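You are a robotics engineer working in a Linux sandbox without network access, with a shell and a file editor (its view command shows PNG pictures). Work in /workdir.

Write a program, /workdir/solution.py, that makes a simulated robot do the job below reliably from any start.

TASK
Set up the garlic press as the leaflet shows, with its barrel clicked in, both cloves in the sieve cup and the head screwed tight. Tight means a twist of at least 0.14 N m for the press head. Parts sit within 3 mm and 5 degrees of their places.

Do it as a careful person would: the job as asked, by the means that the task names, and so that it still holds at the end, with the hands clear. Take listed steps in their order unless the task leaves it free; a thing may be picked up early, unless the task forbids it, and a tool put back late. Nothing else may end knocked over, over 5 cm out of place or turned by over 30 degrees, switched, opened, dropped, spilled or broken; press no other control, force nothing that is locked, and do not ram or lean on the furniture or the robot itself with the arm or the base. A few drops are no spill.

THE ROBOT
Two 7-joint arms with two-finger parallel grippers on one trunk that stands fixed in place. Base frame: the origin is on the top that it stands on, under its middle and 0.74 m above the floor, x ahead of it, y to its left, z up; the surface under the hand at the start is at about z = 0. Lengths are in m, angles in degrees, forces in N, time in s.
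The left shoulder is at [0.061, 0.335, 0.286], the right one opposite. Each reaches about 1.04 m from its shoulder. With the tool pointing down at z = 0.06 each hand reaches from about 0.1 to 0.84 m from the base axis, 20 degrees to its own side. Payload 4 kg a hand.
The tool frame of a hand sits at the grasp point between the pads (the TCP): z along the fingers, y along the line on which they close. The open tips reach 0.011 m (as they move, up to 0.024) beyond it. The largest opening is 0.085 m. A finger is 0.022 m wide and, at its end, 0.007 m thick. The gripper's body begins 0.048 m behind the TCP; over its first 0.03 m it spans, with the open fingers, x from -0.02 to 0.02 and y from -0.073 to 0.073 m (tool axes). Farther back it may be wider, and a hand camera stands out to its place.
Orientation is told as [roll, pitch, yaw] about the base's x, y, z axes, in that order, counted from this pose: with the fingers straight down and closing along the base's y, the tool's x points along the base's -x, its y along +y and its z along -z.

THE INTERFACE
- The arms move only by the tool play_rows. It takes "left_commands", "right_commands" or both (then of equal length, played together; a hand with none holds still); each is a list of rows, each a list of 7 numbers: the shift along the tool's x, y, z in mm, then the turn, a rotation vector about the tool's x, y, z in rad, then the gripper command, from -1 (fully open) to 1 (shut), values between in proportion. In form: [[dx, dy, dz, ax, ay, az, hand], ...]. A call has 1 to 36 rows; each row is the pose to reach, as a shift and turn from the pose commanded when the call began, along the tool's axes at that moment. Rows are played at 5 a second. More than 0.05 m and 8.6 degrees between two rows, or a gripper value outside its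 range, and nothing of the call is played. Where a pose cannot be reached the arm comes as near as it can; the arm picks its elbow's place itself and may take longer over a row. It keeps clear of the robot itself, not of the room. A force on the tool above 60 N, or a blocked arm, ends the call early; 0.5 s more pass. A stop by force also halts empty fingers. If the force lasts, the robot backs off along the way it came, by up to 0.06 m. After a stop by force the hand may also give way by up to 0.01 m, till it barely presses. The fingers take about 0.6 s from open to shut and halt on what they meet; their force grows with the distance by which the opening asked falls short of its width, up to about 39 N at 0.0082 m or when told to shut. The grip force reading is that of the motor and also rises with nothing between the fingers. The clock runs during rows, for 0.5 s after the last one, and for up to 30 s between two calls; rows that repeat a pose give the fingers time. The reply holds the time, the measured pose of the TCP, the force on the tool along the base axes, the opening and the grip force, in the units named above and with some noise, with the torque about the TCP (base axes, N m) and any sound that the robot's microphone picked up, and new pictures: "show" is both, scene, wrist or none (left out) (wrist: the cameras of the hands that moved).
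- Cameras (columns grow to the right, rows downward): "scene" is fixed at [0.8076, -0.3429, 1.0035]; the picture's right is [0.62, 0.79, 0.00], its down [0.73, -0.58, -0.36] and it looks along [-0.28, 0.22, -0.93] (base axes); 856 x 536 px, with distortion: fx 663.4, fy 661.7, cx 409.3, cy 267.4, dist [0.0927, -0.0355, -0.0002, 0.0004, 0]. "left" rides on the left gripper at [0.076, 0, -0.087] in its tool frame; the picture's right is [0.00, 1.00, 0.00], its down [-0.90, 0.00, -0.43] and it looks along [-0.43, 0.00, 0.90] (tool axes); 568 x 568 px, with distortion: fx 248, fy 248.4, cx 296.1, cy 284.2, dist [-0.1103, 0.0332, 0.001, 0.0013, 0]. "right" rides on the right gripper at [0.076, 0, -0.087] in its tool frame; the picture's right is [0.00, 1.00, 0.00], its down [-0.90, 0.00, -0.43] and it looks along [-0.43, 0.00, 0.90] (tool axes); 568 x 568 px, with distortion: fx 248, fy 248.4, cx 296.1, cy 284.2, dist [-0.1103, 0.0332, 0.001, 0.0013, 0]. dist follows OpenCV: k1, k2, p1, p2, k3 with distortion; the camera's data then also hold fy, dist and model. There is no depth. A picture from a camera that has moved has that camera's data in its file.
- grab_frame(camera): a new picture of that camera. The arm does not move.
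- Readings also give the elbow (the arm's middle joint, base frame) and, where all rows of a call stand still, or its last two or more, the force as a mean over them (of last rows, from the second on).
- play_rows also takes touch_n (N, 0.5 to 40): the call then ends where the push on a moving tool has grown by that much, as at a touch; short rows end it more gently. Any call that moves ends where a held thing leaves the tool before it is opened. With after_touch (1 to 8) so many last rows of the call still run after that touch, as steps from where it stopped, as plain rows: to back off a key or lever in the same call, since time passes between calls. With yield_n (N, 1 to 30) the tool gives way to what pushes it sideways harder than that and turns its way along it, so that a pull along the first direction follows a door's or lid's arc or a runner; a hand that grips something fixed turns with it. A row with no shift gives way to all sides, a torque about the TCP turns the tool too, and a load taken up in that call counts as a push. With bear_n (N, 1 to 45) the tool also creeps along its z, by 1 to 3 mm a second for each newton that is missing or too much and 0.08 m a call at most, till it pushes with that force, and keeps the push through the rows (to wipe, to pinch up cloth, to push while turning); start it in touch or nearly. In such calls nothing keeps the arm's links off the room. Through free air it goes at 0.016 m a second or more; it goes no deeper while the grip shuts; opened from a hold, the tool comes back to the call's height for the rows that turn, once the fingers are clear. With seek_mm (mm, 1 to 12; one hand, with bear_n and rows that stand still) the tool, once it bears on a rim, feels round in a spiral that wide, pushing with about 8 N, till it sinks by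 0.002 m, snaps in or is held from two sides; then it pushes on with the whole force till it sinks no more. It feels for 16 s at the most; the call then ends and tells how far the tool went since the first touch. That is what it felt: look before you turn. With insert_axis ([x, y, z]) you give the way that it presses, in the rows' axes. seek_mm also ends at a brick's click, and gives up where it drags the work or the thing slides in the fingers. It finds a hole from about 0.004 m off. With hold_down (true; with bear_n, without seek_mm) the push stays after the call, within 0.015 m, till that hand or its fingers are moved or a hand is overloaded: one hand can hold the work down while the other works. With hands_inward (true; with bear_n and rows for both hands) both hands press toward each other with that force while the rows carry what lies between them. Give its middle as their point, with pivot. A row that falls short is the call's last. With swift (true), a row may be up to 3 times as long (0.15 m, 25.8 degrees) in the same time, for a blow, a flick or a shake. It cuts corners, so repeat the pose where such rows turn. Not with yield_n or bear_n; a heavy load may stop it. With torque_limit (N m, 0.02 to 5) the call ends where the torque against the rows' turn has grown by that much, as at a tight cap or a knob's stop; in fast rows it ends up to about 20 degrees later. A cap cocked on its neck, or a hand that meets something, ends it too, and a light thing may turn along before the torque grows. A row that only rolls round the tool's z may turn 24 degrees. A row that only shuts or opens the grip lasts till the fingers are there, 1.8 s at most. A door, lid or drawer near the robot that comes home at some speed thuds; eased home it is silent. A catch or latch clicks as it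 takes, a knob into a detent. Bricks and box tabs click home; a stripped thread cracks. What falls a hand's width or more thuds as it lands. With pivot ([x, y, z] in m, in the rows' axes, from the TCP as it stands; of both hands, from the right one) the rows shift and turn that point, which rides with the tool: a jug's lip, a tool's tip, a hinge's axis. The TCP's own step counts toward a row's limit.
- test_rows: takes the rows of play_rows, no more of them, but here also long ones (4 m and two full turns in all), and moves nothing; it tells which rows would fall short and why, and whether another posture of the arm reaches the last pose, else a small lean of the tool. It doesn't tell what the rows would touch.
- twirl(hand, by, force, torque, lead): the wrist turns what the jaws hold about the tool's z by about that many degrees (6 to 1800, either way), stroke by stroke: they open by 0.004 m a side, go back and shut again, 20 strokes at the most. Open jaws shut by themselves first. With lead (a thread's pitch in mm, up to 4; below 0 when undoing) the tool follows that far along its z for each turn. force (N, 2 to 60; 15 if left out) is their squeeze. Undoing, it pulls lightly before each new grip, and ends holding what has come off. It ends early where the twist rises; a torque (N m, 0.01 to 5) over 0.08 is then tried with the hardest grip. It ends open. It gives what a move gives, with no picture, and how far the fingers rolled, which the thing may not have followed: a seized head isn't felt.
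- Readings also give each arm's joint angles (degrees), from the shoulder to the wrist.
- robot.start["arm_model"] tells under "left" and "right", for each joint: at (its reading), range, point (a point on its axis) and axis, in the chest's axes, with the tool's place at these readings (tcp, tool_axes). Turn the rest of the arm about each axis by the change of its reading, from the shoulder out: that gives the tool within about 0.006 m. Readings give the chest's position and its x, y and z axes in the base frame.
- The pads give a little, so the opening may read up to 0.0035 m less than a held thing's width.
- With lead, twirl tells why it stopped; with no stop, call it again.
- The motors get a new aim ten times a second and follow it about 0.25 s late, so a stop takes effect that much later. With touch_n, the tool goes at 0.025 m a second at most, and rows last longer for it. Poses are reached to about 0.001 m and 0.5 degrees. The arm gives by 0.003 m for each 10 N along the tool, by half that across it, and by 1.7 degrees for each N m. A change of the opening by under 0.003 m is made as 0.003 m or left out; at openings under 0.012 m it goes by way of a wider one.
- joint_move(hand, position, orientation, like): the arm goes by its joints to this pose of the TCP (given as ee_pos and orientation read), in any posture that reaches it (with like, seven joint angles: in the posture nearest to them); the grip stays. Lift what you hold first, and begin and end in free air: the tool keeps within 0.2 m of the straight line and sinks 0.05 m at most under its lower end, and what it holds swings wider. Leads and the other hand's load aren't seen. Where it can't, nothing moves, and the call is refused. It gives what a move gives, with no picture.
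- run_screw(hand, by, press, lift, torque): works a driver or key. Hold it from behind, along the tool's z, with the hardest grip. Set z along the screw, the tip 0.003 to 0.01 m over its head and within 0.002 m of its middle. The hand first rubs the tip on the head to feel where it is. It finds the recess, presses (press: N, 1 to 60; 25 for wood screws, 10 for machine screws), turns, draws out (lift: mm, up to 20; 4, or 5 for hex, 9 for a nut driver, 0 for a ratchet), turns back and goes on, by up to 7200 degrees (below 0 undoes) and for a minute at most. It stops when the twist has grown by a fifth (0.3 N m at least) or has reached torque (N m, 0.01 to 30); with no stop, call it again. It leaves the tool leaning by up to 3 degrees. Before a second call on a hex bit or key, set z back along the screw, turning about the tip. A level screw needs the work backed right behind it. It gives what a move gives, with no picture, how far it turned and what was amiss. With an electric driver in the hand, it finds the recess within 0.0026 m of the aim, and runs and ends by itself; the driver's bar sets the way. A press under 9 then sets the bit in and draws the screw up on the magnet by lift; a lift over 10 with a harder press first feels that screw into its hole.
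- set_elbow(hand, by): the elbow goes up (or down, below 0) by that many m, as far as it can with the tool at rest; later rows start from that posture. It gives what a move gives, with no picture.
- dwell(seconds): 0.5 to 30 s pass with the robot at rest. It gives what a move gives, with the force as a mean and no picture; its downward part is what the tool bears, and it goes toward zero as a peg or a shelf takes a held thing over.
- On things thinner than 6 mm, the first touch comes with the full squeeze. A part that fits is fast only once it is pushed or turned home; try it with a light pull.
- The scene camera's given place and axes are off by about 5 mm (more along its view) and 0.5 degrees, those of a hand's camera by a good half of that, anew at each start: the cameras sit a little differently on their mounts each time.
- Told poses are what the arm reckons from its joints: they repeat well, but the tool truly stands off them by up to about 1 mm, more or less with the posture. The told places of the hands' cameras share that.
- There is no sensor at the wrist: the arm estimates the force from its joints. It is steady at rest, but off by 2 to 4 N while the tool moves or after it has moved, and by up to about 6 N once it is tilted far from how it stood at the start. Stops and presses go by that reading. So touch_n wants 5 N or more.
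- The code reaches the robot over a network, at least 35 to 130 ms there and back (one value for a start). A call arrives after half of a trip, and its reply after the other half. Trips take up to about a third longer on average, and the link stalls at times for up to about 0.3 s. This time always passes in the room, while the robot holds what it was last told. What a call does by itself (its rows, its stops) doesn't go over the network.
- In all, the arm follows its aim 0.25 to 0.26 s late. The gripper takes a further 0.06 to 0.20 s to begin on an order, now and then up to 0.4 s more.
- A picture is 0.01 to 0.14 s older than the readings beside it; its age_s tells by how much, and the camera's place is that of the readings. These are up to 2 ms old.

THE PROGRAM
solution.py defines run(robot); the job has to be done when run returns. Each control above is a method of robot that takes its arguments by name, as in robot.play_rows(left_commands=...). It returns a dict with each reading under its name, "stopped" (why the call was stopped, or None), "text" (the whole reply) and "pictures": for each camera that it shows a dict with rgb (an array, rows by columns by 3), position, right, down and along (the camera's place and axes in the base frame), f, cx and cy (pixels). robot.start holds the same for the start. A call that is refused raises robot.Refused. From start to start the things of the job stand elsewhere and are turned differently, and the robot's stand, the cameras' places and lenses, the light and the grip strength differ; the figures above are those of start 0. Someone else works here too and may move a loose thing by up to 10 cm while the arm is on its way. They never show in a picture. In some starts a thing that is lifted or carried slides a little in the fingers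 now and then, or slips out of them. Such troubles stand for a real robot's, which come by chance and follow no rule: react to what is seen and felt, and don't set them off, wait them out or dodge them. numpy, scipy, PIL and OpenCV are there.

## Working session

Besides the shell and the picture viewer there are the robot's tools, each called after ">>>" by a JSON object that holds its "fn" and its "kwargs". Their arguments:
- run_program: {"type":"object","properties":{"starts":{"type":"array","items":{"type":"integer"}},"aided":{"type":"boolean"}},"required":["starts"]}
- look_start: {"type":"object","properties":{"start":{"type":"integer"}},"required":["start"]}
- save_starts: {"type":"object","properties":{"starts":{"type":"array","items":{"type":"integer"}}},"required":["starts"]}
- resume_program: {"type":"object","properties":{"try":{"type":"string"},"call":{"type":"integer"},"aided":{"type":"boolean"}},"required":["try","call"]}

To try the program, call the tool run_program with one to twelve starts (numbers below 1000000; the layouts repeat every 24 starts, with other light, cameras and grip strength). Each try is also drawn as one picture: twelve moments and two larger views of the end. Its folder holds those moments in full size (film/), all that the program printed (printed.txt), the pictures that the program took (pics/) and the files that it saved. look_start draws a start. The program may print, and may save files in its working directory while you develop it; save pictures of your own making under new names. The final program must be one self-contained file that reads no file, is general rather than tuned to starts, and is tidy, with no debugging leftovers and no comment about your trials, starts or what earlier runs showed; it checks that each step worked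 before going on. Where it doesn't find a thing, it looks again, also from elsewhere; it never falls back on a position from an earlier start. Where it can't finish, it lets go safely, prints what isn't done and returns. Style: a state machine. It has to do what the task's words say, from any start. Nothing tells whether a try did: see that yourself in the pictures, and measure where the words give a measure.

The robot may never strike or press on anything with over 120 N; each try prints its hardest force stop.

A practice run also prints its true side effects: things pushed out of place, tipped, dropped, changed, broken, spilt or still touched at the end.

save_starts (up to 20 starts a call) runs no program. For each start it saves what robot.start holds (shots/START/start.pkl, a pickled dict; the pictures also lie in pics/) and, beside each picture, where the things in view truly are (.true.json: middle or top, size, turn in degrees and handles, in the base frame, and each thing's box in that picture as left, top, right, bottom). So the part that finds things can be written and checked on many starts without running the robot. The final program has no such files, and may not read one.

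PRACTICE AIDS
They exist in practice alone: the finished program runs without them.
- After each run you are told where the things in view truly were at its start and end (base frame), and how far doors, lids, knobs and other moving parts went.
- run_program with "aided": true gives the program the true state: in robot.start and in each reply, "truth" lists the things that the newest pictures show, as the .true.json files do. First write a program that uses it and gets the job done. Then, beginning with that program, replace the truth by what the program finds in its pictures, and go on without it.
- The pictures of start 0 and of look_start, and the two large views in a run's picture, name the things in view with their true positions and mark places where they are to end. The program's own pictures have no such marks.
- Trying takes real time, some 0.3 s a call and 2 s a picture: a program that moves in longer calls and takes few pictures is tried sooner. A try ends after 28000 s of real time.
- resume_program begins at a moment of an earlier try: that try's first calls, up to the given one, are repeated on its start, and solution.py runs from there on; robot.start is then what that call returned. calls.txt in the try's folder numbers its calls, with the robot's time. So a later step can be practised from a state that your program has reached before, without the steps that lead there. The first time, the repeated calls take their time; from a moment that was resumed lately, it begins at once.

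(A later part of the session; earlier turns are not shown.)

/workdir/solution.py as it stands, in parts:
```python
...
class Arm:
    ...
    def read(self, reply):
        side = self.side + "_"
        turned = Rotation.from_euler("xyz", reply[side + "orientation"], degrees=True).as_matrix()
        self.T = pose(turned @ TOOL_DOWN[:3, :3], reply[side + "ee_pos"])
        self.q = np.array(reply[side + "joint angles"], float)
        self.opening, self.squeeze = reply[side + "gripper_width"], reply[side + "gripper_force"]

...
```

```bash
cd /workdir; cat src/d_room.py src/f_eyes.py
```

```text
# ----------------------------------------------------------------------------
# What stands where, and how to get round it
# ----------------------------------------------------------------------------

class Thing:
    def __init__(self, name, kind=None):
        self.name, self.kind = name, kind or name
        self.shape = SHAPES[self.kind]
        self.T = None           # its pose as last seen
        self.doubt = 0.0        # how far (m) that pose may be off
        self.lost = True
        self.seated = False     # whether it is in its place on the stand
        self.rest = lean(RESTS.get(self.kind, [[FLAT]])[0][0])      # how it leant when it was last inspected
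        self.upset = False      # whether it may have fallen since
        self.ghosts = []        # places where it seemed to be, but wasn't at the next look
        self.crowds = None      # the part that can't be taken while this one stands by

    def middle(self):
        return apply(self.T, self.shape.middle[None])[0]


@lru_cache(None)
def hand_points(millimetres):
    """Points on the gripper: close together on the fingers, farther apart and standing off behind them."""
    fine, middle, coarse = (hand_shape(millimetres).skin(*how) for how in ((0.006,), (0.01,), (0.015, 0.005)))
    return np.vstack([fine[fine[:, 2] > -0.02], middle[np.abs(middle[:, 2] + 0.043) < 0.023],
                      coarse[coarse[:, 2] < -0.064]])


def tool_points(opening, load=None, hold=None):
    points = hand_points(round(1000 * opening))
    return np.vstack([points, apply(hold, load.shape.skin(0.009))]) if load else points


def distances(shape, T, points):
    """Distances of points from a shape; exact only where they come near it."""
    local = (points - T[:3, 3]) @ T[:3, :3]
    d = np.linalg.norm(np.maximum(np.maximum(shape.low - local, local - shape.high), 0), axis=-1)
    near = d < 0.15
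    d[near] = shape.distance(local[near])
    return d


class Balls:
    """An arm as it stands in the way of a camera."""

    def __init__(self, centres, radii):
        self.centres, self.radii = centres, radii

    def hides(self, points, eye, margin):
        way, to = unit(points - eye), self.centres - eye
        along = np.clip(way @ to.T, 0, np.linalg.norm(points - eye, axis=1)[:, None])
        return np.any(np.sum(to ** 2, 1) - 2 * along * (way @ to.T) + along ** 2 < (self.radii + margin) ** 2, 1)


def hidden(points, eye, screens):
    """Which points lie behind one of the screens, given as (shape, pose, margin)."""
    behind = np.zeros(len(points), bool)
    for shape, T, margin in screens:
        back = inv(T)
        behind[~behind] = shape.hides(apply(back, points[~behind]), apply(back, eye[None])[0], margin)
    return behind


class Room:
    """The table with the things on it, the robot, and the space that the arms keep to."""

    REACH = np.array([(-0.2, -0.53), (0.72, 0.47)])
    PARKED = np.array([0.0, -15, 0, 65, 0, 110, 0])

    def __init__(self, arms):
        self.arms = arms
        self.things = {name: Thing(name) for name in SHAPES if name != "clove"}
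        self.things.update({name: Thing(name, "clove") for name in ("first clove", "second clove")})
        self.random = np.random.default_rng(0)

    def known(self, skip=()):
        return [t for t in self.things.values() if t.T is not None and t not in skip]

    def obstacles(self, skip=()):
        return [(MAST, FLAT, 0.006)] + [(t.shape, t.T, t.doubt * (t.kind != "saucer")) for t in self.known(skip)
                                        if not (t.lost and t.kind == "clove")]

    def clearance(self, points, skip):
        """How far points keep from the things and the mast."""
        return np.min([distances(shape, T, points) - doubt for shape, T, doubt in self.obstacles(skip)], 0)

    def sliding_gaps(self, points, part):
        """How far each set of a part's points keeps from the other things and from the robot's feet."""
        feet = [np.linalg.norm(points[..., :2] - arm.chain.shoulder[:2], axis=-1) - 0.047 for arm in self.arms]
        return np.min([self.clearance(points, (part,)), *feet], 0).min(-1)

    def loose(self):
        """The things that stand by themselves."""
        return [t for t in self.things.values() if not t.seated and all(t is not arm.load for arm in self.arms)]

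    def parts(self, thing):
        """A thing's shape, for the stand with those of the parts seated on it, in its own frame."""
        riders = [t for t in self.known() if t.seated and thing.kind == "stand" and t.kind != "clove"]
        return [(t.shape, inv(thing.T) @ t.T) for t in [thing] + riders]

    def put(self, thing, T, doubt):
        """Record where a thing is; seated parts go with the stand."""
        for rider in self.known():
            if rider.seated and thing.kind == "stand":
                rider.T = T @ inv(thing.T) @ rider.T
        thing.T, thing.doubt, thing.lost = T, doubt, False

    def platforms(self, thing):
        """What a thing can lie on other than the table: (height, pose, half sizes)."""
        stand, saucer, yoke, barrel = (self.things[name] for name in ("stand", "saucer", "yoke", "barrel"))
        found = []
        if not saucer.lost and (thing.kind == "clove" or thing.upset):
            found.append((0.004, saucer.T, (0.045, 0.045)))
        if not stand.lost and thing.upset:
            found.append((0.015, stand.T, (0.085, 0.055)))
        if not stand.lost and thing.upset and yoke.seated and (thing.kind == "clove" or not barrel.seated):
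            found.append((0.08, yoke.T, (0.07, 0.035)))
        return found

    def floor(self, thing):
        """The height of a thing that is on no known platform. Cloves come in the saucer, seen or not."""
        return 0.004 if thing.kind == "clove" and not thing.upset and self.things["saucer"].lost else 0.0

    def supports(self, thing, area):
        """The heights and areas where a thing may lie."""
        return [(self.floor(thing), area)] + [(height, T[:2, 3] + np.outer((-1, 1), (1, 1)) * np.hypot(*half))
                                              for height, T, half in self.platforms(thing)]

    def rests_at(self, thing, place, height):
        """Whether there may be something at that height under a place."""
        inside = {h: np.min(half - np.abs(apply(inv(T), place[None])[0, :2])) for h, T, half in self.platforms(thing)}
        margin = 0.5 * thing.shape.radius * thing.upset
        return inside[height] > -margin if height in inside else max(inside.values(), default=-1) < margin

    def has_room(self, thing, T):
        """Whether a thing could be at a pose: not going through another, nor where its like is known to be."""
        shape, others = thing.shape, [t for t in self.known((thing,)) if not t.lost]
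        points, middle = apply(T, shape.skin(0.009)), apply(T, shape.middle[None])[0]
        share = 0.5 if shape.tint == "steel" else 0.25
        return (all(np.mean(distances(t.shape, t.T, points) < -0.002) < 0.1 for t in others) and
                all(np.linalg.norm(middle - t.middle()) > share * (shape.thickness + t.shape.thickness)
                    for t in others if t.shape.tint == shape.tint))

    def blocks_stand(self, part):
        """Whether a part has fallen onto the stand, where it is in the way of the others."""
        stand = self.things["stand"]
        return (part.upset and part.kind != "clove" and not (part.seated or part.lost or stand.lost)
                and distances(stand.shape, stand.T, apply(part.T, part.shape.skin(0.009))).min() < 0.005)

    def screens(self, looking=None):
        """What stands between a camera and the table: (shape, pose, margin)."""
        found = [(MAST, FLAT, 0.01)] + [(t.shape, t.T, 0.01) for t in self.known() if t.kind == "leaflet"]
        for arm in self.arms:
            balls = arm.chain.balls(*arm.chain.forward(arm.q[None])[:2])[0]
            count = LINKS - 1 if arm is looking else len(balls)
            foot = balls[0] * [1, 1, 0.2]
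            found.append((Balls(np.vstack([foot, balls[:count]]), np.r_[BALLS[0], BALLS[:count]]), FLAT, 0.005))
        if looking:
            found.append((hand_shape(round(1000 * looking.opening)), looking.T, 0.002))
        return found

    def free_spots(self, part):
        """Some clear spots of the table to put a part down on, with their costs."""
        spots = lattice(np.arange(0.12, 0.73, 0.02), np.arange(-0.34, 0.37, 0.02), [0.03])
        clear = self.clearance(spots, (part,)) - part.shape.radius
        spans = np.array([np.linalg.norm(spots[:, :2] - arm.chain.shoulder[:2], axis=1) for arm in self.arms])
        stand = self.things["stand"].middle()
        handy = np.abs(spans - 0.48) + 0.3 * np.array([np.linalg.norm(stand[:2] - arm.chain.shoulder[:2]) > 0.68
                                                       for arm in self.arms])[:, None]
        cost = (3 * np.linalg.norm(spots - stand, axis=1) + 2 * np.linalg.norm(spots - part.middle(), axis=1)
                + 3 * np.maximum(0, 1 - clear / 0.07) + 20 * np.maximum(0, handy.min(0) - 0.12))
        cost[(clear < 0.02) | (spans.min(0) < 0.17)] = np.inf
        if part.crowds:
            cost[np.linalg.norm(spots - part.crowds.middle(), axis=1) < 0.3] = np.inf
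        chosen = []
        while len(chosen) < 6 and np.isfinite(cost.min()):
            chosen.append((spots[cost.argmin()], cost.min()))
            cost[np.linalg.norm(spots - chosen[-1][0], axis=1) < 0.07] = np.inf
        return chosen

    def bounds(self):
        """The space round the robot, widened where things of the job stand."""
        places = [t.middle()[:2] + side for t in self.known() if t.kind != "leaflet" for side in (-0.13, 0.13)]
        corners = np.vstack([self.REACH, *places])
        return corners.min(0), corners.max(0)

    def tool_gaps(self, tools, points, skip=()):
        """For each tool pose, how far the points that ride with it keep from the table and the things."""
        floor = 0.28 if self.things["leaflet"].T is None else 0.0
        gaps = (tools[:, 2, :3] @ points.T).min(1) + tools[:, 2, 3] - floor
        middle = (points.min(0) + points.max(0)) / 2
        radius, centres = np.linalg.norm(points - middle, axis=1).max(), apply(tools, middle[None])[:, 0]
        for shape, T, doubt in self.obstacles(skip):
            near = np.flatnonzero((distances(shape, T, centres) < radius + 0.035) & (gaps > 0))
            if len(near):
                local = apply(inv(T) @ tools[near], points)
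                rows, columns = np.nonzero(np.all((local > shape.low - 0.035) & (local < shape.high + 0.035), 2))
                np.minimum.at(gaps, near[rows], shape.distance(local[rows, columns]) - doubt)
        return gaps

    def arm_gaps(self, arm, q, skip=(), other_parked=True):
        """For each posture, how far the arm keeps from the room, the things and the rest of the robot."""
        balls = arm.chain.balls(*arm.chain.forward(q)[:2])
        other, = (a for a in self.arms if a is not arm)
        others = other.chain.balls(*other.chain.forward((self.PARKED if other_parked else other.q)[None])[:2])[0]
        low, high = self.bounds()
        gaps = np.minimum(balls[..., :2] - low, high - balls[..., :2]).min(2)
        gaps = np.minimum(gaps, (np.linalg.norm(balls[:, :, None] - others, axis=3) - BALLS).min(2) - 0.02)
        own = np.linalg.norm(balls[:, LINKS - 2:, None] - balls[:, None, :9], axis=3) - BALLS[:9]
        gaps[:, LINKS - 2:] = np.minimum(gaps[:, LINKS - 2:], own.min(2))
        links = balls[:, 4:LINKS]
        gaps[:, 4:LINKS] = np.min([gaps[:, 4:LINKS], links[..., 2], self.clearance(links, skip)], 0)
        return (gaps - BALLS)[:, 4:].min(1)

    def is_clear(self, arm, way, points, part):
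        """Whether the arm may go through these postures while it handles a part."""
        return (way is not None and self.arm_gaps(arm, way, (part,)).min() > 0.01
                and self.tool_gaps(arm.chain.forward(way)[0], points, (part,)).min() > 0)

    def postures(self, arm, targets, near, costs, skip=(), laden=False):
        """Postures that reach one of the tool poses, the best first: (cost, number of the pose, angles)."""
        which, q = arm.chain.postures(targets)
        swing = np.abs(q - near).max(1) / 200 + np.abs(q - near).sum(1) / 600
        cost = arm.chain.strain(q) + costs[which] + swing + 3 * laden * np.maximum(0, swing - 0.8)
        given, each = Counter(), 2
        order = np.argsort(cost)
        while len(order):
            batch, order = order[:120], order[120:]
            exact, reached = arm.chain.solve(targets[which[batch]], q[batch])
            for i in np.flatnonzero(reached & (self.arm_gaps(arm, exact, skip) > 0.02)):
                number = which[batch[i]]
                given[number] += 1
                if given[number] <= each:
                    yield cost[batch[i]], number, exact[i]
            order = order[np.array([given[number] < each for number in which[order]], bool)]

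    def route(self, arm, goal):
        """Postures to swing through to a goal. A load is carried as low as is safe."""
        chain, points, skip = arm.chain, tool_points(arm.opening, arm.load, arm.hold), (arm.load,)

        def spare(q):
            return np.minimum(self.arm_gaps(arm, q, skip, other_parked=False) - 0.015,
                              self.tool_gaps(chain.forward(q)[0], points, skip) - 0.02)

        def heights(T):
            return (T[:, 2, :3] @ points.T).min(1) + T[:, 2, 3]

        shares, levels = lattice([0, 0.2, 0.4, 0.6, 0.8, 1], [0.04, 0.07, 0.11, 0.15, 0.22, 0.32]).T
        seeds = arm.q + shares[:, None] * (goal - arm.q)
        targets = chain.forward(seeds)[0]
        targets[:, 2, 3] += levels - heights(targets)
        nodes = np.vstack([arm.q, goal, chain.solve(targets, seeds)[0]])
        for extra in (0, 120, 400):
            stray = self.random.normal(0, 1, (extra, 7)) * self.random.uniform(5, 50, (extra, 1))
            middles = arm.q + self.random.uniform(0, 1, (extra, 1)) * (goal - arm.q)
            nodes = np.vstack([nodes, np.clip(middles + stray, chain.low + 5, chain.high - 5)])
            spares = spare(nodes)
            kept = (spares > 0) | (np.arange(len(nodes)) < 2)
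            nodes, allowed = nodes[kept], np.minimum(spares[kept] - 0.001, 0)
            height = heights(chain.forward(nodes)[0])
            cost = 1 + np.abs(nodes[:, None] - nodes).max(2) / 20
            if arm.load:
                cost *= 1 + 12 * (height[:, None] + height)
            checked = set()
            for _ in range(250):
                before = dijkstra(cost, indices=1, return_predecessors=True)[1]
                path = [0]
                while path[-1] > 1 or len(path) == 1:
                    path.append(before[path[-1]])
                if path[-1] < 0:
                    break
                for a, b in zip(path, path[1:]):
                    if (a, b) not in checked:
                        checked.add((a, b))
                        way = np.linspace(nodes[a], nodes[b], 3 + int(np.abs(nodes[a] - nodes[b]).sum() / 5))
                        if spare(way).min() < min(allowed[a], allowed[b]):
                            cost[a, b] = cost[b, a] = 0
                            break
                else:
                    return nodes[path[1:]]
        raise Trouble(f"no free way for the {arm.side} arm")

    def travel(self, arm, goal):
        """Swing to a posture in stretches so short that the tool stays near a straight line."""
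        arm.goal = arm.chain.forward(goal[None])[0][0]
        if np.abs(goal - arm.q).max() < 0.5:
            return
        stops = list(self.route(arm, goal))
        while stops:
            track = arm.chain.forward(np.linspace(arm.q, stops[0], 11))[0][:, :3, 3]
            bulge = np.linalg.norm(track - np.linspace(track[0], track[-1], 11), axis=1).max()
            if bulge > 0.12 or track[:, 2].min() < min(track[0, 2], track[-1, 2]) - 0.03:
                stops.insert(0, (arm.q + stops[0]) / 2)
            else:
                arm.swing(stops.pop(0))

    def park(self, arm):
        """Fold the arm up high, out of the way of the other arm and of the scene camera."""
        self.travel(arm, np.r_[self.PARKED[:6], np.clip(arm.q[6], -165, 165)])


class Eyes:
    """Takes pictures and keeps the room's record of the things up to date."""

    AREA = np.array([(-0.1, -0.62), (1.08, 0.6)])
    IN_HAND = np.array([0.002, 0, 0.003, 0, 0.04, 0])
    TWISTED = np.array([0.001, 0.001, 0.001, 0, 0, 0.2])
    ASKEW = np.array([0.01, 0.01, 0.005, 0.2, 0.2, 0.3])
    MOUNT_PLAY = np.array([0.004, 0.004, 0.004, 0.01, 0.01, 0.01])

    def __init__(self, robot, room):
        self.robot, self.room = robot, room

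    def look(self, arm=None):
        """A new view from an arm's camera, or from the scene camera."""
        camera = arm.side if arm else "scene"
        picture = self.robot.grab_frame(camera=camera)["pictures"][camera]
        view = View(picture, arm.T @ arm.mount if arm else camera_pose(picture), self.room.screens(arm))
        view.error = (0.004 if arm.calibrated else 0.03) if arm else 0.02
        return view

    def in_front(self, thing):
        """What may hide a thing."""
        return [(t.shape, t.T, min(t.doubt, 0.003)) for t in self.room.known((thing,))
                if not t.lost and t.kind not in ("leaflet", "saucer") and not (t.seated and thing.kind == "stand")]

    def note(self, view, thing, T):
        """Take over a pose, unless the record holds a better one that agrees with it."""
        T = self.right_way_round(view, thing, T) if thing.kind == "sieve cup" else T
        way = view.T[:3, 3] - T[:3, 3]
        doubt = view.error * np.linalg.norm(way) / max(unit(way)[2], 0.3)
        if thing.lost or doubt < 1.5 * thing.doubt or gap(thing.T, T)[0] > 2 * doubt + 0.002:
            self.room.put(thing, T, doubt)

    def right_way_round(self, view, cup, T):
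        """The sieve cup has the same outline either way round; a ring of 18 holes marks its bottom.
        Where the view can't tell, the cup is taken to point as it did."""
        eye = view.T[:3, 3]
        both = T, T @ shift(z=cup.shape.high[2]) @ OVER
        bottom_near, mouth_near = sorted(both, key=lambda T: (eye - T[:3, 3]) @ T[:3, 2])
        circles = np.insert(ring(0.0137, 72), 2, 0, 1) + 0.0005 * lattice(range(-3, 4), range(-3, 4), [0])[:, None]
        shades = sample(view.detail, view.project(apply(bottom_near, circles)))[..., 0]
        power = np.abs(np.fft.rfft(shades) / 72) ** 2
        if np.max(power[:, 18] / (power[:, np.r_[8:15, 22:29]].mean(1) + 1e-6)) > 36:
            return bottom_near
        end = bottom_near[:3, 3]
        facing = unit(eye - end) @ mouth_near[:3, 2]
        through = facing > 0.8 and lean(mouth_near) > 45        # holes that show the table hardly stand out
        if view.scale(end) * facing > 550 and not through and view.shows(end[None], self.in_front(cup))[0]:
            return mouth_near
        before = UP if cup.T is None else cup.T[:3, 2]
        return max((bottom_near, mouth_near), key=lambda T: T[:3, 2] @ (before + 0.1 * UP))

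    def follow(self, view, thing):
        """Look for a thing where the record has it. True: it is there. False: it is gone.
        None: this view can't tell."""
        scale, screens = view.scale(thing.middle()), self.in_front(thing)
        if scale * thing.shape.radius < 8 or thing.shape.radius < 0.05 and not view.shows(thing.middle()[None])[0]:
            return None
        reach = np.clip(scale * (thing.doubt + 0.003) + view.error * view.focal[0], 4, 20)
        found = fit([view], self.room.parts(thing), thing.T, screens=screens, reach=reach)[0]
        if found.match < 0.43 and found.firm < 0.3 or likeness(view, thing.shape, found.T, screens=screens)[0] < 0.15:
            return False if found.seen > 0.7 else None
        if found.seen < 0.4:    # too little to measure by, but it may bear the record out
            return True if found.merit > 0.8 and gap(found.T, thing.T)[0] < 0.004 else None
        self.note(view, thing, found.T)
        return True

    def search(self, view, wanted):
        """Look all over a view for lost things. The best fits claim their places first."""
        leaflet = self.room.things["leaflet"]
        if leaflet in wanted:
            found = find_leaflet(view, self.AREA)
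            if found.merit > 0.33 and found.match > 0.4 and found.seen > 0.4:
                self.note(view, leaflet, found.T)
                view.screen(leaflet.shape, found.T, 0.01)
        for tints in (("green", "pale"), ("steel", "brass"), ("garlic",)):
            finds = [(*find, t) for t in wanted if t.shape.tint in tints for find in self.finds(view, t)]
            for _, T, thing in sorted(finds, key=lambda find: -find[0]):
                middle = apply(T, thing.shape.middle[None])[0]
                refuted = sum(np.linalg.norm(middle - place) < 0.03 for place in thing.ghosts)
                if thing.lost and refuted < (1 if view.error > 0.01 else 2) and self.room.has_room(thing, T):
                    self.note(view, thing, T)

    def finds(self, view, thing):
        """The poses at which a view may show a thing, each after its merit. One that has fallen
        may rest in any way, also askew on something."""
        screens, askew = self.in_front(thing), thing.upset and view.error < 0.01
        rests = [(R, period) for R, period in RESTS[thing.kind] if thing.upset or abs(lean(R) - thing.rest) < 35]
        within = thing.shape.radius * (0.9 if thing.upset else 0.6)
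        starts = [T for height, area in self.room.supports(thing, self.AREA)
                  for place in seeds(view, thing.shape, area, height) if self.room.rests_at(thing, place, height)
                  for T in guesses(view, thing.shape, rests, place, within, height, screens)]
        if askew and thing.T is not None:
            starts += [raised(thing.T, rise) for rise in (0, 0.007, 0.014, 0.028)]
        for T in starts:
            for spread, prior in [(ON_TABLE, 1.0)] + [(self.ASKEW, 0.6)] * askew:
                reach = max(3, view.scale(T[:3, 3]) * thing.shape.radius / 7)
                found = fit([view], [(thing.shape, FLAT)], T, spread, screens=screens, reach=reach)[0]
                if found.match > (0.38 if thing.upset else 0.46) and found.seen > 0.45:
                    alike = likeness(view, thing.shape, found.T, screens=screens)[0]
                    prior *= found.firm * alike if thing.upset else 1.0 if abs(lean(T) - thing.rest) < 8 else 0.5
                    if alike * (found.firm if thing.upset else 1.0) > 0.21:
                        yield prior * found.match ** 2 * (alike * found.merit) ** 0.5, found.T

    def update(self, view, wanted=None):
        """Check all things against a view; look anew for those that are lost and for the wanted one.
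        Returns the things that the view shows."""
        loose = [t for t in self.room.loose() if t.kind != "leaflet" or t.lost]
        seen = {t: self.follow(view, t) for t in loose if not t.lost and t is not wanted}
        missing = [t for t in loose if t.lost or seen.get(t) is False or t is wanted]
        places = {t: t.middle() for t in missing if not t.lost}
        for thing in missing:
            thing.lost = True
        self.search(view, missing)
        for thing, place in places.items():
            if thing.lost or np.linalg.norm(thing.middle() - place) > 0.04:
                thing.ghosts.append(place)
        return [t for t in loose if seen.get(t) or t in missing and not t.lost]

    def in_hand(self, view, arm, twisted=False):
        """Whether the held thing is seen between the pads. Notes if it has slid down and tipped
        there or, while it is being `twisted`, has stayed behind them."""
        thing = arm.load
        if thing.kind == "clove":
            return True
        if twisted:
            starts, spread = arm.T @ turn(2, np.arange(0, -50, -8)) @ arm.hold, self.TWISTED
        else:
            starts, spread = [raised(thing.T, -drop) for drop in (0, 0.004, 0.009)], self.IN_HAND
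            starts += [*(arm.T @ turn(1, [-10, 10]) @ arm.hold)]
        parts, screens = [(thing.shape, FLAT)], self.in_front(thing)
        found = max((fit([view], parts, T, spread, arm.T, screens, 6)[0] for T in starts), key=lambda f: f.merit)
        unmoved = fit([view], parts, thing.T, np.zeros(6), arm.T, screens, 0)[0]
        seen = max(found.match, unmoved.match) > 0.38
        if seen and (twisted or unmoved.merit < 0.7 * found.merit):
            arm.hold, thing.T = inv(arm.T) @ found.T, found.T
        return seen

    def calibrate(self, arm, views):
        """Work out how the camera sits on its mount, from views of the stand."""
        stand = self.room.things["stand"]
        found, correction = fit(views, self.room.parts(stand), stand.T, reach=14, play=self.MOUNT_PLAY)
        if found.match < 0.5:
            raise Trouble("the views of the stand don't agree")
        arm.mount, arm.calibrated = arm.mount @ correction, True
        self.room.put(stand, found.T, 0.001)
        for view in views:
            view.T, view.error = view.T @ correction, 0.004
            self.update(view)

    def measure_leaflet(self, view):
        """Note exactly where the leaflet stands. Returns whether the view showed it well enough."""
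        leaflet = self.room.things["leaflet"]
        view.screens = [screen for screen in view.screens if screen[0] is not leaflet.shape]
        found = fit([view], self.room.parts(leaflet), leaflet.T, screens=self.in_front(leaflet), reach=14)[0]
        good = found.match > 0.6 and found.firm > 0.4 and found.seen > 0.3
        if good:
            self.room.put(leaflet, found.T, 0.004)
        return good

    def garlic(self, view):
        """The share of the sieve cup's mouth through which garlic is seen."""
        mouth = np.c_[np.vstack([ring(r / 1000, 4 * r) for r in range(1, 18, 2)]), np.full(324, 0.044)]
        return sample(view.tints["olive"], view.project(apply(self.room.things["sieve cup"].T, mouth))).mean()

    def is_in_place(self, view, part):
        """Whether a seated part is seen where the record has it."""
        found = fit([view], [(part.shape, FLAT)], part.T, screens=self.in_front(part), reach=5)[0]
        distance, angle = gap(found.T, part.T)
        return found.match > 0.45 and distance < 0.003 and (angle < 5 or part.kind != "yoke")
```

```bash
cd /workdir; cat src/e_vision.py
```

```text
# ----------------------------------------------------------------------------
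# Pictures
# ----------------------------------------------------------------------------

def camera_pose(picture):
    axes = np.transpose([picture["right"], picture["down"], picture["along"]])
    return pose(Rotation.from_matrix(axes).as_matrix(), picture["position"])


def ramp(x, none, full):
    return np.clip((x - none) / (full - none), 0, 1)


def doubled(v):
    """Plane vectors with their angles doubled and their lengths squared: opposite ones become the same."""
    return np.stack([v[..., 0] ** 2 - v[..., 1] ** 2, 2 * v[..., 0] * v[..., 1]], -1)


def sample(image, pixels):
    """The image's values at pixels of any array shape."""
    flat = pixels.reshape(-1, pixels.shape[-2], 2).astype(np.float32)
    values = cv2.remap(image, flat, None, cv2.INTER_LINEAR, borderMode=cv2.BORDER_REPLICATE)
    return values.reshape(pixels.shape[:-1] + image.shape[2:])


class View:
    """A picture with its camera's place and lens, and with its colours told from the table's."""

    CELL = 4
    FAINT = 0.03

    def __init__(self, picture, T, screens):
        self.T, self.screens = T, []
        self.error = 0.0        # how far (m) a place seen 1 m away may be off
        self.focal = np.array([picture["f"], picture.get("fy", picture["f"])])
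        self.centre = np.array([picture["cx"], picture["cy"]])
        self.bend = np.array(picture.get("dist", np.zeros(5)), float)
        self.rgb = picture["rgb"].astype(np.float32)
        self.size = np.array(self.rgb.shape[1::-1])
        cells = np.stack(np.meshgrid(*(np.arange(0, n, self.CELL) + 1.5 for n in self.size)), -1)
        self.spots = self.ground(cells.reshape(-1, 2)).reshape(cells.shape[:2] + (3,))
        self.free = np.ones(cells.shape[:2], bool)
        for screen in screens:
            self.screen(*screen)
        red, green, blue = np.log(cv2.GaussianBlur(self.rgb, (0, 0), 1.0) + 8).transpose(2, 0, 1)
        tone = np.dstack([(red + green + blue) / 3, red - green, green - blue])
        light, warm, yellow = (tone - self.table_tone(tone[1::self.CELL, 1::self.CELL])).transpose(2, 0, 1)
        green = ramp(warm, -0.07, -0.14) * ramp(yellow - warm, -0.02, 0.06) * ramp(light, -0.1, -0.3)
        brass = ramp(yellow, 0.25, 0.45) * ramp(warm, 0.04, 0.12)
        olive = ramp(yellow, 0.04, 0.1) * ramp(warm, 0.03, -0.01) * (1 - green)
        pale = ramp(yellow, -0.04, -0.09) * ramp(warm, -0.2, -0.13) * (1 - green)
        dark = ramp(light, -0.45, -0.7) * (1 - green) * (1 - brass)
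        self.tints = {"green": green, "brass": brass, "pale": pale, "steel": np.maximum(pale, dark),
                      "olive": olive, "garlic": olive * ramp(light, -0.9, -0.6)}
        red, green, blue = np.log(cv2.GaussianBlur(self.rgb, (0, 0), 0.7) + 30).transpose(2, 0, 1)
        self.detail = np.dstack([(red + green + blue) / 3, red - green, green - blue])
        self.table = ramp(np.hypot(warm, yellow), 0.12, 0.06) * ramp(light, -1.2, -0.8)

    def screen(self, *screen):
        """Take note of something that stands before the table."""
        self.screens.append(screen)
        self.free[self.free] = ~hidden(self.spots[self.free], self.T[:3, 3], [screen])

    def table_tone(self, tone):
        """The commonest colour of what lies flat before the robot."""
        ahead = np.all(np.abs(self.spots[..., :2] - (0.45, 0)) < (0.5, 0.4), -1)
        tones = tone[self.free & ahead] if np.sum(self.free & ahead) > 200 else tone.reshape(-1, 3)
        tones = tones[(tones[:, 1] > -0.03) & (tones[:, 2] > 0)]
        return np.median(tones, 0)

    def project(self, points, T=None):
        T = self.T if T is None else T
        local = (points - T[:3, 3]) @ T[:3, :3]
        x, y = np.moveaxis(local[..., :2] / np.maximum(local[..., 2:], 1e-4), -1, 0)
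        k1, k2, p1, p2, k3 = self.bend
        r = np.minimum(x * x + y * y, 6)
        radial = 1 + r * (k1 + r * (k2 + r * k3))
        return self.centre + self.focal * np.stack([x * radial + 2 * p1 * x * y + p2 * (r + 2 * x * x),
                                                    y * radial + 2 * p2 * x * y + p1 * (r + 2 * y * y)], -1)

    def ground(self, pixels, height=0.0):
        """Where the rays of pixels meet a level plane."""
        flat = cv2.undistortPointsIter(((pixels - self.centre) / self.focal)[:, None], np.eye(3), self.bend,
                                       None, None, (cv2.TERM_CRITERIA_COUNT, 15, 0))[:, 0]
        rays = unit(np.c_[flat, np.ones(len(flat))]) @ self.T[:3, :3].T
        return self.T[:3, 3] + rays * (self.T[2, 3] - height) / np.maximum(-rays[:, 2:], 0.05)

    def frames(self, pixels, border=3):
        return np.all((pixels > border) & (pixels < self.size - 1 - border), -1)

    def open_at(self, pixels):
        """Which pixels lie in the picture and show the table or something on it."""
        cells = np.clip(pixels // self.CELL, 0, np.array(self.free.shape[::-1]) - 1).astype(int)
        return self.frames(pixels) & self.free[cells[..., 1], cells[..., 0]]

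    def shows(self, points, screens=()):
        """Which points lie in the picture with nothing before them."""
        return self.frames(self.project(points)) & ~hidden(points, self.T[:3, 3], [*self.screens, *screens])

    def scale(self, point):
        """Pixels for each metre at a point."""
        return self.focal[0] / np.linalg.norm(point - self.T[:3, 3])

    def across(self, points, directions, T=None):
        """The pixels of edge points and the edges' normals there."""
        pixels = self.project(points, T)
        return pixels, unit(self.project(points + 0.0005 * directions, T) - pixels)[:, ::-1] * [-1, 1]

    def nearest_edges(self, pixels, normals, reach):
        """For each pixel, how far along its normal the likeliest edge lies, and how clear (0 to 1) it is."""
        steps = np.arange(-reach - 1, reach + 1.1, 0.5)
        line = pixels[:, None] + steps[:, None] * normals[:, None]
        beside = 1.2 * normals[:, None, ::-1] * [-1, 1]
        values = sum(sample(self.detail, line + k * beside) for k in (-1, 0, 1)) / 3
        slope = np.linalg.norm(values[:, 2:] - values[:, :-2], axis=2)
        before, here, after = slope[:, :-2], slope[:, 1:-1], slope[:, 2:]
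        aligned = ramp(np.sum(unit(sample(self.grain(1), line[:, 2:-2])) * doubled(normals)[:, None], 2), 0.5, 0.85)
        clear = here ** 2 / (here ** 2 + self.FAINT ** 2) * ((here >= before) & (here > after)) * aligned
        best = np.arange(len(pixels)), np.argmax(clear * here ** 0.25 * np.exp(-(steps[2:-2] / reach) ** 2), 1)
        between_steps = 0.25 * (after - before)[best] / np.maximum((2 * here - before - after)[best], 1e-6)
        return steps[2:-2][best[1]] + np.clip(between_steps, -0.25, 0.25), clear[best]

    @lru_cache(8)
    def grain(self, blur):
        """The edges at a coarseness: their clearness times the cosine and sine of twice their angle."""
        smooth = cv2.GaussianBlur(self.detail, (0, 0), blur / 2)
        dx, dy = (cv2.Sobel(smooth, -1, *order, scale=max(1, blur / 2) / 8) for order in ((1, 0), (0, 1)))
        edges = doubled(np.stack([dx, dy], -1)).sum(2)
        return edges / (np.linalg.norm(edges, axis=2, keepdims=True) + (1.5 * self.FAINT) ** 2)


# ----------------------------------------------------------------------------
# Measuring and finding things
# ----------------------------------------------------------------------------

# `match` is the share of the edges that the picture bears out, and `firm` that share in the worst direction.
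Fit = namedtuple("Fit", "T match firm seen merit")
ON_TABLE = np.array([0.02, 0.02, 0, 0, 0, 0.3])
CAMERA_PLAY = np.array([0.0004, 0.0004, 0.0004, 0.001, 0.001, 0.001])


def outline(view, parts, T, screens=()):
    """The edges of rigidly joined parts, given as (shape, pose), that a view shows: points and
    directions in the frame T, and what share of the edges facing the camera they are."""
    eye = apply(inv(T), view.T[None, :3, 3])[0]
    spacing = max(3 / view.scale(T[:3, 3]), parts[0][0].radius / 40)
    lines = []
    for number, (shape, at) in enumerate(parts):
        points, directions = shape.edges(apply(inv(at), eye[None])[0], spacing)
        points = apply(at, points)
        seen = ~hidden(points, eye, [(*part, 0.0) for part in parts[:number] + parts[number + 1:]])
        lines.append((points[seen], directions[seen] @ at[:3, :3].T))
    points, directions = (np.vstack(column) for column in zip(*lines))
    seen = view.shows(apply(T, points), screens)
    return points[seen], directions[seen], np.average(seen, weights=np.linalg.norm(directions, axis=1)), spacing


def fit(views, parts, T, spread=ON_TABLE, about=None, screens=(), reach=8, play=CAMERA_PLAY):
    """Move the pose T till the parts' edges lie on those in the views. `spread` says how far
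    it may go along and about the axes of the frame `about`; `play` says the same of the
    camera on its mount. Returns the fit and the camera's correction."""
    about = shift(*apply(T, parts[0][0].middle[None])[0]) if about is None else about
    limits = np.r_[spread, play]
    unknown = np.flatnonzero(limits)
    x = np.zeros(12)

    def placed(x):
        return about @ twist(x[:6]) @ inv(about) @ T

    slack = max(0.8, 0.0005 * views[0].scale(about[:3, 3])) * (1.4 if parts[0][0].tint == "steel" else 1.0)
    reaches = np.maximum(reach * np.array([1, 1, 0.7, 0.45, 0, 0, 0]), slack * np.array([3, 3, 3, 3, 3, 2.5, 2]))
    for round_, reach in enumerate(reaches):
        if round_ % 3 == 0:
            lines = [outline(view, parts, placed(x), screens) for view in views]
            if min(len(line[0]) for line in lines) < 6:
                return Fit(T, 0.0, 0.0, 0.0, 0.0), np.eye(4)
        nudged = [x + 1e-5 * np.eye(12)[i] for i in unknown]
        slopes, facing, misses, clear = [], [], [], []
        for view, (points, directions, _, _) in zip(views, lines):
            now = placed(x)
            pixels, normals = view.across(apply(now, points), directions @ now[:3, :3].T, view.T @ twist(x[6:]))
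            moved = np.array([view.project(apply(placed(y), points), view.T @ twist(y[6:])) for y in nudged])
            slopes.append(np.sum((moved - pixels) * normals, 2).T / 1e-5 * limits[unknown])
            for column, values in zip((facing, misses, clear), (normals, *view.nearest_edges(pixels, normals, reach))):
                column.append(values)
        slopes, facing, misses, clear = (np.concatenate(column) for column in (slopes, facing, misses, clear))
        step, off = np.zeros(len(unknown)), x[unknown] / limits[unknown]
        for _ in range(4):
            weights = clear / (1 + ((misses - slopes @ step) / (0.35 * reach)) ** 2) ** 2 / reach ** 2
            stiffness = (slopes.T * weights) @ slopes + np.eye(len(unknown))
            step = np.linalg.solve(stiffness, slopes.T @ (weights * misses) - off)
        x[unknown] += step * limits[unknown]
    support = clear * ramp(np.abs(misses), 2 * slack, slack)
    sure = np.linalg.norm(np.vstack([line[1] for line in lines]), axis=1)
    merit = sure @ (support - 0.25) * lines[0][3] / parts[0][0].radius
    ways = (facing @ ring(1.0, 24).T) ** 4
    firm = np.min(support @ ways / (ways.sum(0) + 1e-9))
    return Fit(placed(x), sure @ support / sure.sum(), firm, min(line[2] for line in lines), merit), twist(x[6:])


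def seeds(view, shape, area, height, count=4):
    """The places in an area that look most like a patch of the shape's tint and size on the table."""
    tint, cell = shape.tint, max(0.002, shape.radius / 8)
    xs, ys = (np.arange(low, high, cell) for low, high in zip(*area))
    height += shape.thickness * (0.95 if tint == "steel" else 0.5)
    grid = np.stack(np.meshgrid(xs, ys, [height]), -1)[:, :, 0]
    pixels = view.project(grid)
    free = view.open_at(pixels) & ((grid - view.T[:3, 3]) @ view.T[:3, 2] > 0.02)
    inside, width = sample(view.tints[tint], pixels) * free, shape.radius / cell
    promise = cv2.GaussianBlur(inside, (0, 0), 0.4 * width) - 1.2 * cv2.GaussianBlur(inside, (0, 0), 1.3 * width)
    promise *= cv2.GaussianBlur(sample(view.table, pixels) * free + 0.15, (0, 0), 1.3 * width)
    peaks = (promise > 0.015) & (promise >= cv2.dilate(promise, np.ones((int(width) + 1,) * 2)))
    return grid[peaks][np.argsort(-promise[peaks])[:count]]


@lru_cache(None)
def painted(shape):
    """Points on the shape where it has its main tint, and the normals there."""
    points = shape.skin(shape.radius / 10)
    points = points[Shape(shape.solids[0]).distance(points) < 0.002]
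    points = points[np.random.default_rng(0).permutation(len(points))[:240]]
    return points + 0.0005 * shape.normals(points), shape.normals(points)


def likeness(view, shape, T, shifts=np.zeros((1, 3)), screens=()):
    """For each shift of a pose, how well (0 to 1) the shape's tint is seen on it and not round it."""
    tint, eye = view.tints[shape.tint], apply(inv(T), view.T[None, :3, 3])[0]
    points, normals = painted(shape)
    shown = ~shape.hides(points, eye, -0.0002)
    if shape.tint == "steel":     # an outer face that mirrors the table has the table's colour
        rays = unit(points - eye)
        mirrored = rays - 2 * np.sum(rays * normals, 1, keepdims=True) * normals
        shown &= (mirrored @ T[2, :3] > 0.1) | (np.sum(points[:, :2] * normals[:, :2], 1) < -0.005)
    corners, ways = apply(T, shape.points), ring(1.0, 24)
    outermost = corners[np.argmax(view.project(corners) @ ways.T, 0)]
    around = view.project(outermost + shifts[:, None]) + ways * (2 + 0.1 * shape.radius * view.scale(T[:3, 3]))
    spill = np.mean(sample(tint, around) * view.open_at(around), 1)
    points = apply(T, points[shown])
    points = points[view.shows(points, screens)]
    if not len(points):
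        return 0 * spill
    covered = np.sum(sample(tint, view.project(points + shifts[:, None])), 1)
    return covered / max(len(points), 0.3 * shown.sum()) * (1 - spill)


def guesses(view, shape, rests, place, within, height, screens):
    """The likeliest rough poses of a thing that rests in one of these ways within some distance of a place."""
    step = max(shape.radius / 14, 1.2 / view.scale(place))
    offsets = step * np.arange(-round(within / step), round(within / step) + 1)
    shifts = lattice(offsets, offsets, [0])
    grain = view.grain(round(1.5 * step * view.scale(place)))
    found = []
    for R, period in rests:
        tries = []
        for yaw in np.arange(0, max(period, 1), 10 if shape.radius > 0.06 else 15):
            T = shape.resting(turn(2, yaw) @ R, place, height)
            points, directions = shape.edges(apply(inv(T), view.T[None, :3, 3])[0], 2 * step)
            points = apply(T, points)
            normals = view.across(points, directions @ T[:3, :3].T)[1]
            along = np.sum(sample(grain, view.project(points + shifts[:, None])) * doubled(normals), 2)
            sure = np.linalg.norm(directions, axis=1)
            shown = sure * view.shows(points, screens)
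            score = along @ shown / max(shown.sum(), 0.6 * sure.sum()) * (0.1 + likeness(view, shape, T, shifts))
            tries.append((score.max(), shift(*shifts[score.argmax()]) @ T))
        found += sorted(tries, key=lambda t: -t[0])[:2]
    return [T for score, T in found if score > max(0.02, 0.4 * max(t[0] for t in found))]


def find_leaflet(view, area):
    """The fit of the leaflet: white paper with a green panel at its lower right, and no white round it."""
    shape = SHAPES["leaflet"]
    paper = [(x, z) for x in (-195, -70, 65, 198) for z in (15, 100, 190, 270)]
    panel = [(x, z) for x in (95, 172) for z in (22, 45, 68)]
    around = [(x, z) for x in (-235, 235) for z in (40, 150, 260)]
    around += [(x, z) for x in (-140, 0, 140) for z in (-25, 330)]
    marks = apply(shape.solids[0].at, np.insert(np.array(paper + panel + around) / 1000, 1, 0, 1))
    groups = np.split(np.arange(len(marks)), np.cumsum([len(paper), len(panel)]))
    signs = [cv2.blur(view.tints["pale"], (5, 5)), cv2.blur(view.tints["green"], (5, 5)), 1 - view.tints["pale"]]

    def best_of(places, yaws):
        tries = []
        for yaw in yaws:
            pixels = view.project(apply(turn(2, yaw), marks) + places[:, None])
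            free = view.open_at(pixels)
            score = unit(view.T[:3, 3] - places) @ (turn(2, yaw) @ shape.solids[0].at)[:3, 1] < -0.2
            for sign, group in zip(signs, groups):
                known = free[:, group]
                score = score * (np.sum(sample(sign, pixels[:, group]) * known, 1) + 0.4) / (known.sum(1) + 2)
            tries.append((score.max(), yaw, places[score.argmax()]))
        return max(tries, key=lambda t: t[0])

    def grid(low, high, step):
        return lattice(*(np.arange(a, b, step) for a, b in zip(low, high)), [0])

    _, yaw, place = best_of(grid(*area, 0.02), np.arange(0, 360, 10))
    score, yaw, place = best_of(grid(place[:2] - 0.03, place[:2] + 0.03, 0.005), yaw + np.arange(-10, 11, 2))
    found = fit([view], [(shape, FLAT)], shift(*place) @ turn(2, yaw), reach=0.02 * view.scale(place))[0]
    return found._replace(merit=score)
```

```bash
cd /workdir; python -c "import ast;ast.parse(open('solution.py').read())"; grep -n -i -E "open\(|pickle|truth|debug|trial|start [0-9]|import os|import sys|time\.sleep" solution.py; python -m pyflakes solution.py 2>&1 | head; md5sum solution.py; cp solution.py tmp/final_v1.py
```

```text
python3.13: No module named pyflakes
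b26eae5535ba7e6d8eb96822cc256b65  solution.py
```

>>> {"fn": "run_program", "kwargs": {"starts": [124,125,126,127]}}

```text
start 124: the program ran to its end; ended at 587 s after 291 calls; force stops 0; side effects: none; picture: runs/050_start124/film.png
truly, at the start (base frame, m): press stand middle [0.228, 0.007, 0.044], turned -78.0 degrees; steel catch cup middle [0.086, 0.089, 0.016], turned -58.0 degrees; press yoke middle [0.316, -0.211, 0.005], turned -95.0 degrees; steel sieve cup middle [0.354, 0.034, 0.022], turned -128.0 degrees; plump garlic clove middle [0.237, 0.326, 0.011], turned -110.0 degrees; plump garlic clove middle [0.229, 0.289, 0.011], turned -94.0 degrees; brass barrel middle [0.115, -0.216, 0.029], turned -25.0 degrees; press head middle [0.153, -0.405, 0.027], turned -14.0 degrees; leaflet middle [0.57, 0.041, 0.133], turned -102.0 degrees; white saucer middle [0.232, 0.306, 0.008], turned -102.0 degrees
truly, at the end (base frame, m): press stand middle [0.228, 0.007, 0.044], turned -78.0 degrees; press yoke middle [0.228, 0.007, 0.075], turned -78.0 degrees; brass barrel middle [0.228, 0.007, 0.087], turned -80.0 degrees; press head middle [0.228, 0.007, 0.14], turned -76.0 degrees
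The garlic press is set up.

start 125: the program ran to its end; ended at 537 s after 274 calls; force stops 0; side effects: none; picture: runs/050_start125/film.png
truly, at the start (base frame, m): press stand middle [0.222, 0.026, 0.044], turned 177.0 degrees; steel catch cup middle [0.152, 0.143, 0.016], turned 122.0 degrees; press yoke middle [0.249, -0.129, 0.005], turned -77.0 degrees; steel sieve cup middle [0.292, -0.324, 0.022], turned 117.0 degrees; plump garlic clove middle [0.191, 0.289, 0.011], turned -82.0 degrees; plump garlic clove middle [0.201, 0.252, 0.011], turned -66.0 degrees; brass barrel middle [0.133, -0.093, 0.029], turned 110.0 degrees; press head middle [0.223, -0.43, 0.027], turned -99.0 degrees; leaflet middle [0.494, -0.088, 0.133], turned -98.0 degrees; white saucer middle [0.196, 0.269, 0.008], turned -75.0 degrees
truly, at the end (base frame, m): press stand middle [0.222, 0.026, 0.044], turned 177.0 degrees; steel catch cup middle [0.222, 0.026, 0.031], turned 74.0 degrees; press yoke middle [0.222, 0.026, 0.075], turned 177.0 degrees; plump garlic clove middle [0.224, 0.017, 0.07], turned -72.0 degrees; brass barrel middle [0.222, 0.026, 0.087], turned 115.0 degrees; press head middle [0.222, 0.026, 0.14], turned 179.0 degrees
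The garlic press is set up.

start 126: the program ran to its end; ended at 547 s after 286 calls; force stops 0; side effects: none; picture: runs/050_start126/film.png
truly, at the start (base frame, m): press stand middle [0.484, -0.093, 0.044], turned 178.0 degrees; steel catch cup middle [0.258, -0.028, 0.016], turned 120.0 degrees; press yoke middle [0.884, -0.081, 0.005], turned 64.0 degrees; steel sieve cup middle [0.673, -0.269, 0.022], turned -6.0 degrees; plump garlic clove middle [0.227, -0.172, 0.011], turned 9.0 degrees; plump garlic clove middle [0.263, -0.161, 0.011], turned 25.0 degrees; brass barrel middle [0.542, -0.298, 0.029], turned -41.0 degrees; press head middle [0.708, -0.14, 0.027], turned 123.0 degrees; leaflet middle [0.472, 0.19, 0.133], turned -12.0 degrees; white saucer middle [0.247, -0.166, 0.008], turned 17.0 degrees
truly, at the end (base frame, m): press stand middle [0.484, -0.093, 0.044], turned 178.0 degrees; steel catch cup middle [0.484, -0.093, 0.031], turned 133.0 degrees; press yoke middle [0.484, -0.093, 0.075], turned 178.0 degrees; brass barrel middle [0.484, -0.093, 0.087], turned -64.0 degrees; press head middle [0.484, -0.093, 0.14], turned 176.0 degrees
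The garlic press is set up.

start 127: the program ran to its end; ended at 859 s after 318 calls; force stops 0; side effects: none; picture: runs/050_start127/film.png
truly, at the start (base frame, m): press stand middle [0.219, 0.022, 0.044], turned 13.0 degrees; steel catch cup middle [0.364, 0.113, 0.016], turned -87.0 degrees; press yoke middle [0.472, -0.241, 0.005], turned -80.0 degrees; plump garlic clove middle [0.217, 0.242, 0.011], turned -113.0 degrees; plump garlic clove middle [0.206, 0.206, 0.011], turned -97.0 degrees; brass barrel middle [0.088, -0.108, 0.029], turned 113.0 degrees; press head middle [0.234, -0.136, 0.027], turned 107.0 degrees; leaflet middle [0.553, 0.112, 0.133], turned -99.0 degrees; white saucer middle [0.211, 0.222, 0.008], turned -106.0 degrees
truly, at the end (base frame, m): press stand middle [0.219, 0.022, 0.044], turned 13.0 degrees; steel catch cup middle [0.219, 0.022, 0.031], turned -120.0 degrees; press yoke middle [0.219, 0.022, 0.075], turned -167.0 degrees; steel sieve cup middle [0.219, 0.022, 0.083], turned -103.0 degrees; plump garlic clove middle [0.222, 0.018, 0.082], turned -90.0 degrees; brass barrel middle [0.219, 0.022, 0.087], turned -168.0 degrees; press head middle [0.234, -0.136, 0.027], turned 107.0 degrees
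Not done: the second clove is not in place; the head is not in place; the head is not tight. Last trouble: the second clove wasn't found
```

>>> {"fn": "run_program", "kwargs": {"starts": [128,129,130,131]}}

```text
start 128: the program ran to its end; ended at 467 s after 259 calls; force stops 0; side effects: none; picture: runs/051_start128/film.png
truly, at the start (base frame, m): press stand middle [0.508, -0.172, 0.044], turned 104.0 degrees; steel catch cup middle [0.672, -0.221, 0.016], turned 162.0 degrees; press yoke middle [0.705, -0.061, 0.005], turned 124.0 degrees; steel sieve cup middle [0.915, -0.207, 0.022], turned 34.0 degrees; plump garlic clove middle [0.297, -0.164, 0.011], turned 15.0 degrees; plump garlic clove middle [0.332, -0.15, 0.011], turned 31.0 degrees; brass barrel middle [0.541, -0.024, 0.029], turned 166.0 degrees; press head middle [0.704, -0.319, 0.027], turned -81.0 degrees; leaflet middle [0.45, 0.197, 0.133], turned -8.0 degrees; white saucer middle [0.316, -0.157, 0.008], turned 22.0 degrees
truly, at the end (base frame, m): press stand middle [0.508, -0.172, 0.044], turned 104.0 degrees; steel catch cup middle [0.508, -0.172, 0.031], turned -155.0 degrees; press yoke middle [0.508, -0.172, 0.075], turned 104.0 degrees; steel sieve cup middle [0.507, -0.172, 0.083], turned 5.0 degrees; plump garlic clove middle [0.502, -0.177, 0.07], turned 22.0 degrees; plump garlic clove middle [0.514, -0.169, 0.07], turned 21.0 degrees; brass barrel middle [0.508, -0.172, 0.087], turned 162.0 degrees; press head middle [0.508, -0.172, 0.14], turned 102.0 degrees
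The garlic press is set up.

start 129: the program ran to its end; ended at 518 s after 287 calls; force stops 0; side effects: none; picture: runs/051_start129/film.png
truly, at the start (base frame, m): press stand middle [0.226, 0.09, 0.044], turned -93.0 degrees; steel catch cup middle [0.103, 0.042, 0.016], turned 174.0 degrees; press yoke middle [0.364, -0.171, 0.005], turned -98.0 degrees; steel sieve cup middle [0.362, 0.17, 0.022], turned 178.0 degrees; plump garlic clove middle [0.196, 0.291, 0.011], turned -97.0 degrees; plump garlic clove middle [0.196, 0.253, 0.011], turned -81.0 degrees; brass barrel middle [0.142, -0.075, 0.029], turned 176.0 degrees; press head middle [0.245, -0.279, 0.027], turned 42.0 degrees; leaflet middle [0.556, 0.125, 0.133], turned -81.0 degrees; white saucer middle [0.196, 0.271, 0.008], turned -89.0 degrees
truly, at the end (base frame, m): press stand middle [0.226, 0.09, 0.044], turned -93.0 degrees; press yoke middle [0.226, 0.09, 0.075], turned -94.0 degrees; brass barrel middle [0.226, 0.09, 0.087], turned 145.0 degrees; press head middle [0.226, 0.09, 0.14], turned 88.0 degrees
The garlic press is set up.

start 130: the program ran to its end; ended at 498 s after 258 calls; force stops 1, the hardest at 62 N; side effects: none; picture: runs/051_start130/film.png
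truly, at the start (base frame, m): press stand middle [0.135, 0.008, 0.044], turned -82.0 degrees; steel catch cup middle [0.283, 0.081, 0.016], turned -130.0 degrees; press yoke middle [0.36, -0.102, 0.005], turned 86.0 degrees; steel sieve cup middle [0.362, -0.329, 0.022], turned 155.0 degrees; plump garlic clove middle [0.216, 0.28, 0.011], turned -65.0 degrees; plump garlic clove middle [0.236, 0.248, 0.011], turned -49.0 degrees; brass barrel middle [0.286, -0.239, 0.029], turned -99.0 degrees; press head middle [0.075, -0.149, 0.027], turned 66.0 degrees; leaflet middle [0.548, 0.005, 0.133], turned -85.0 degrees; white saucer middle [0.227, 0.262, 0.008], turned -58.0 degrees
truly, at the end (base frame, m): press stand middle [0.135, 0.008, 0.044], turned -82.0 degrees; press yoke middle [0.135, 0.008, 0.075], turned 98.0 degrees; brass barrel middle [0.135, 0.008, 0.087], turned -144.0 degrees; press head middle [0.135, 0.008, 0.14], turned -84.0 degrees
The garlic press is set up.

start 131: the program ran to its end; ended at 706 s after 363 calls; force stops 0; side effects: none; picture: runs/051_start131/film.png
truly, at the start (base frame, m): press stand middle [0.55, -0.236, 0.044], turned -81.0 degrees; steel catch cup middle [0.342, -0.003, 0.016], turned 19.0 degrees; press yoke middle [0.898, -0.05, 0.005], turned 75.0 degrees; steel sieve cup middle [0.784, -0.253, 0.022], turned -116.0 degrees; plump garlic clove middle [0.307, -0.18, 0.011], turned 21.0 degrees; plump garlic clove middle [0.34, -0.163, 0.011], turned 36.0 degrees; brass barrel middle [0.602, -0.005, 0.029], turned -89.0 degrees; press head middle [0.706, -0.105, 0.027], turned 168.0 degrees; leaflet middle [0.537, 0.209, 0.133], turned 16.0 degrees; white saucer middle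 [0.325, -0.171, 0.008], turned 28.0 degrees
truly, at the end (base frame, m): press stand middle [0.55, -0.236, 0.044], turned -81.0 degrees; steel catch cup middle [0.55, -0.236, 0.031], turned 1.0 degrees; press yoke middle [0.55, -0.236, 0.075], turned 98.0 degrees; steel sieve cup middle [0.55, -0.236, 0.083], turned -112.0 degrees; plump garlic clove middle [0.539, -0.237, 0.078], turned 36.0 degrees; plump garlic clove middle [0.555, -0.242, 0.07], turned -34.0 degrees; brass barrel middle [0.55, -0.236, 0.087], turned 157.0 degrees; press head middle [0.55, -0.236, 0.14], turned 98.0 degrees
The garlic press is set up.
```

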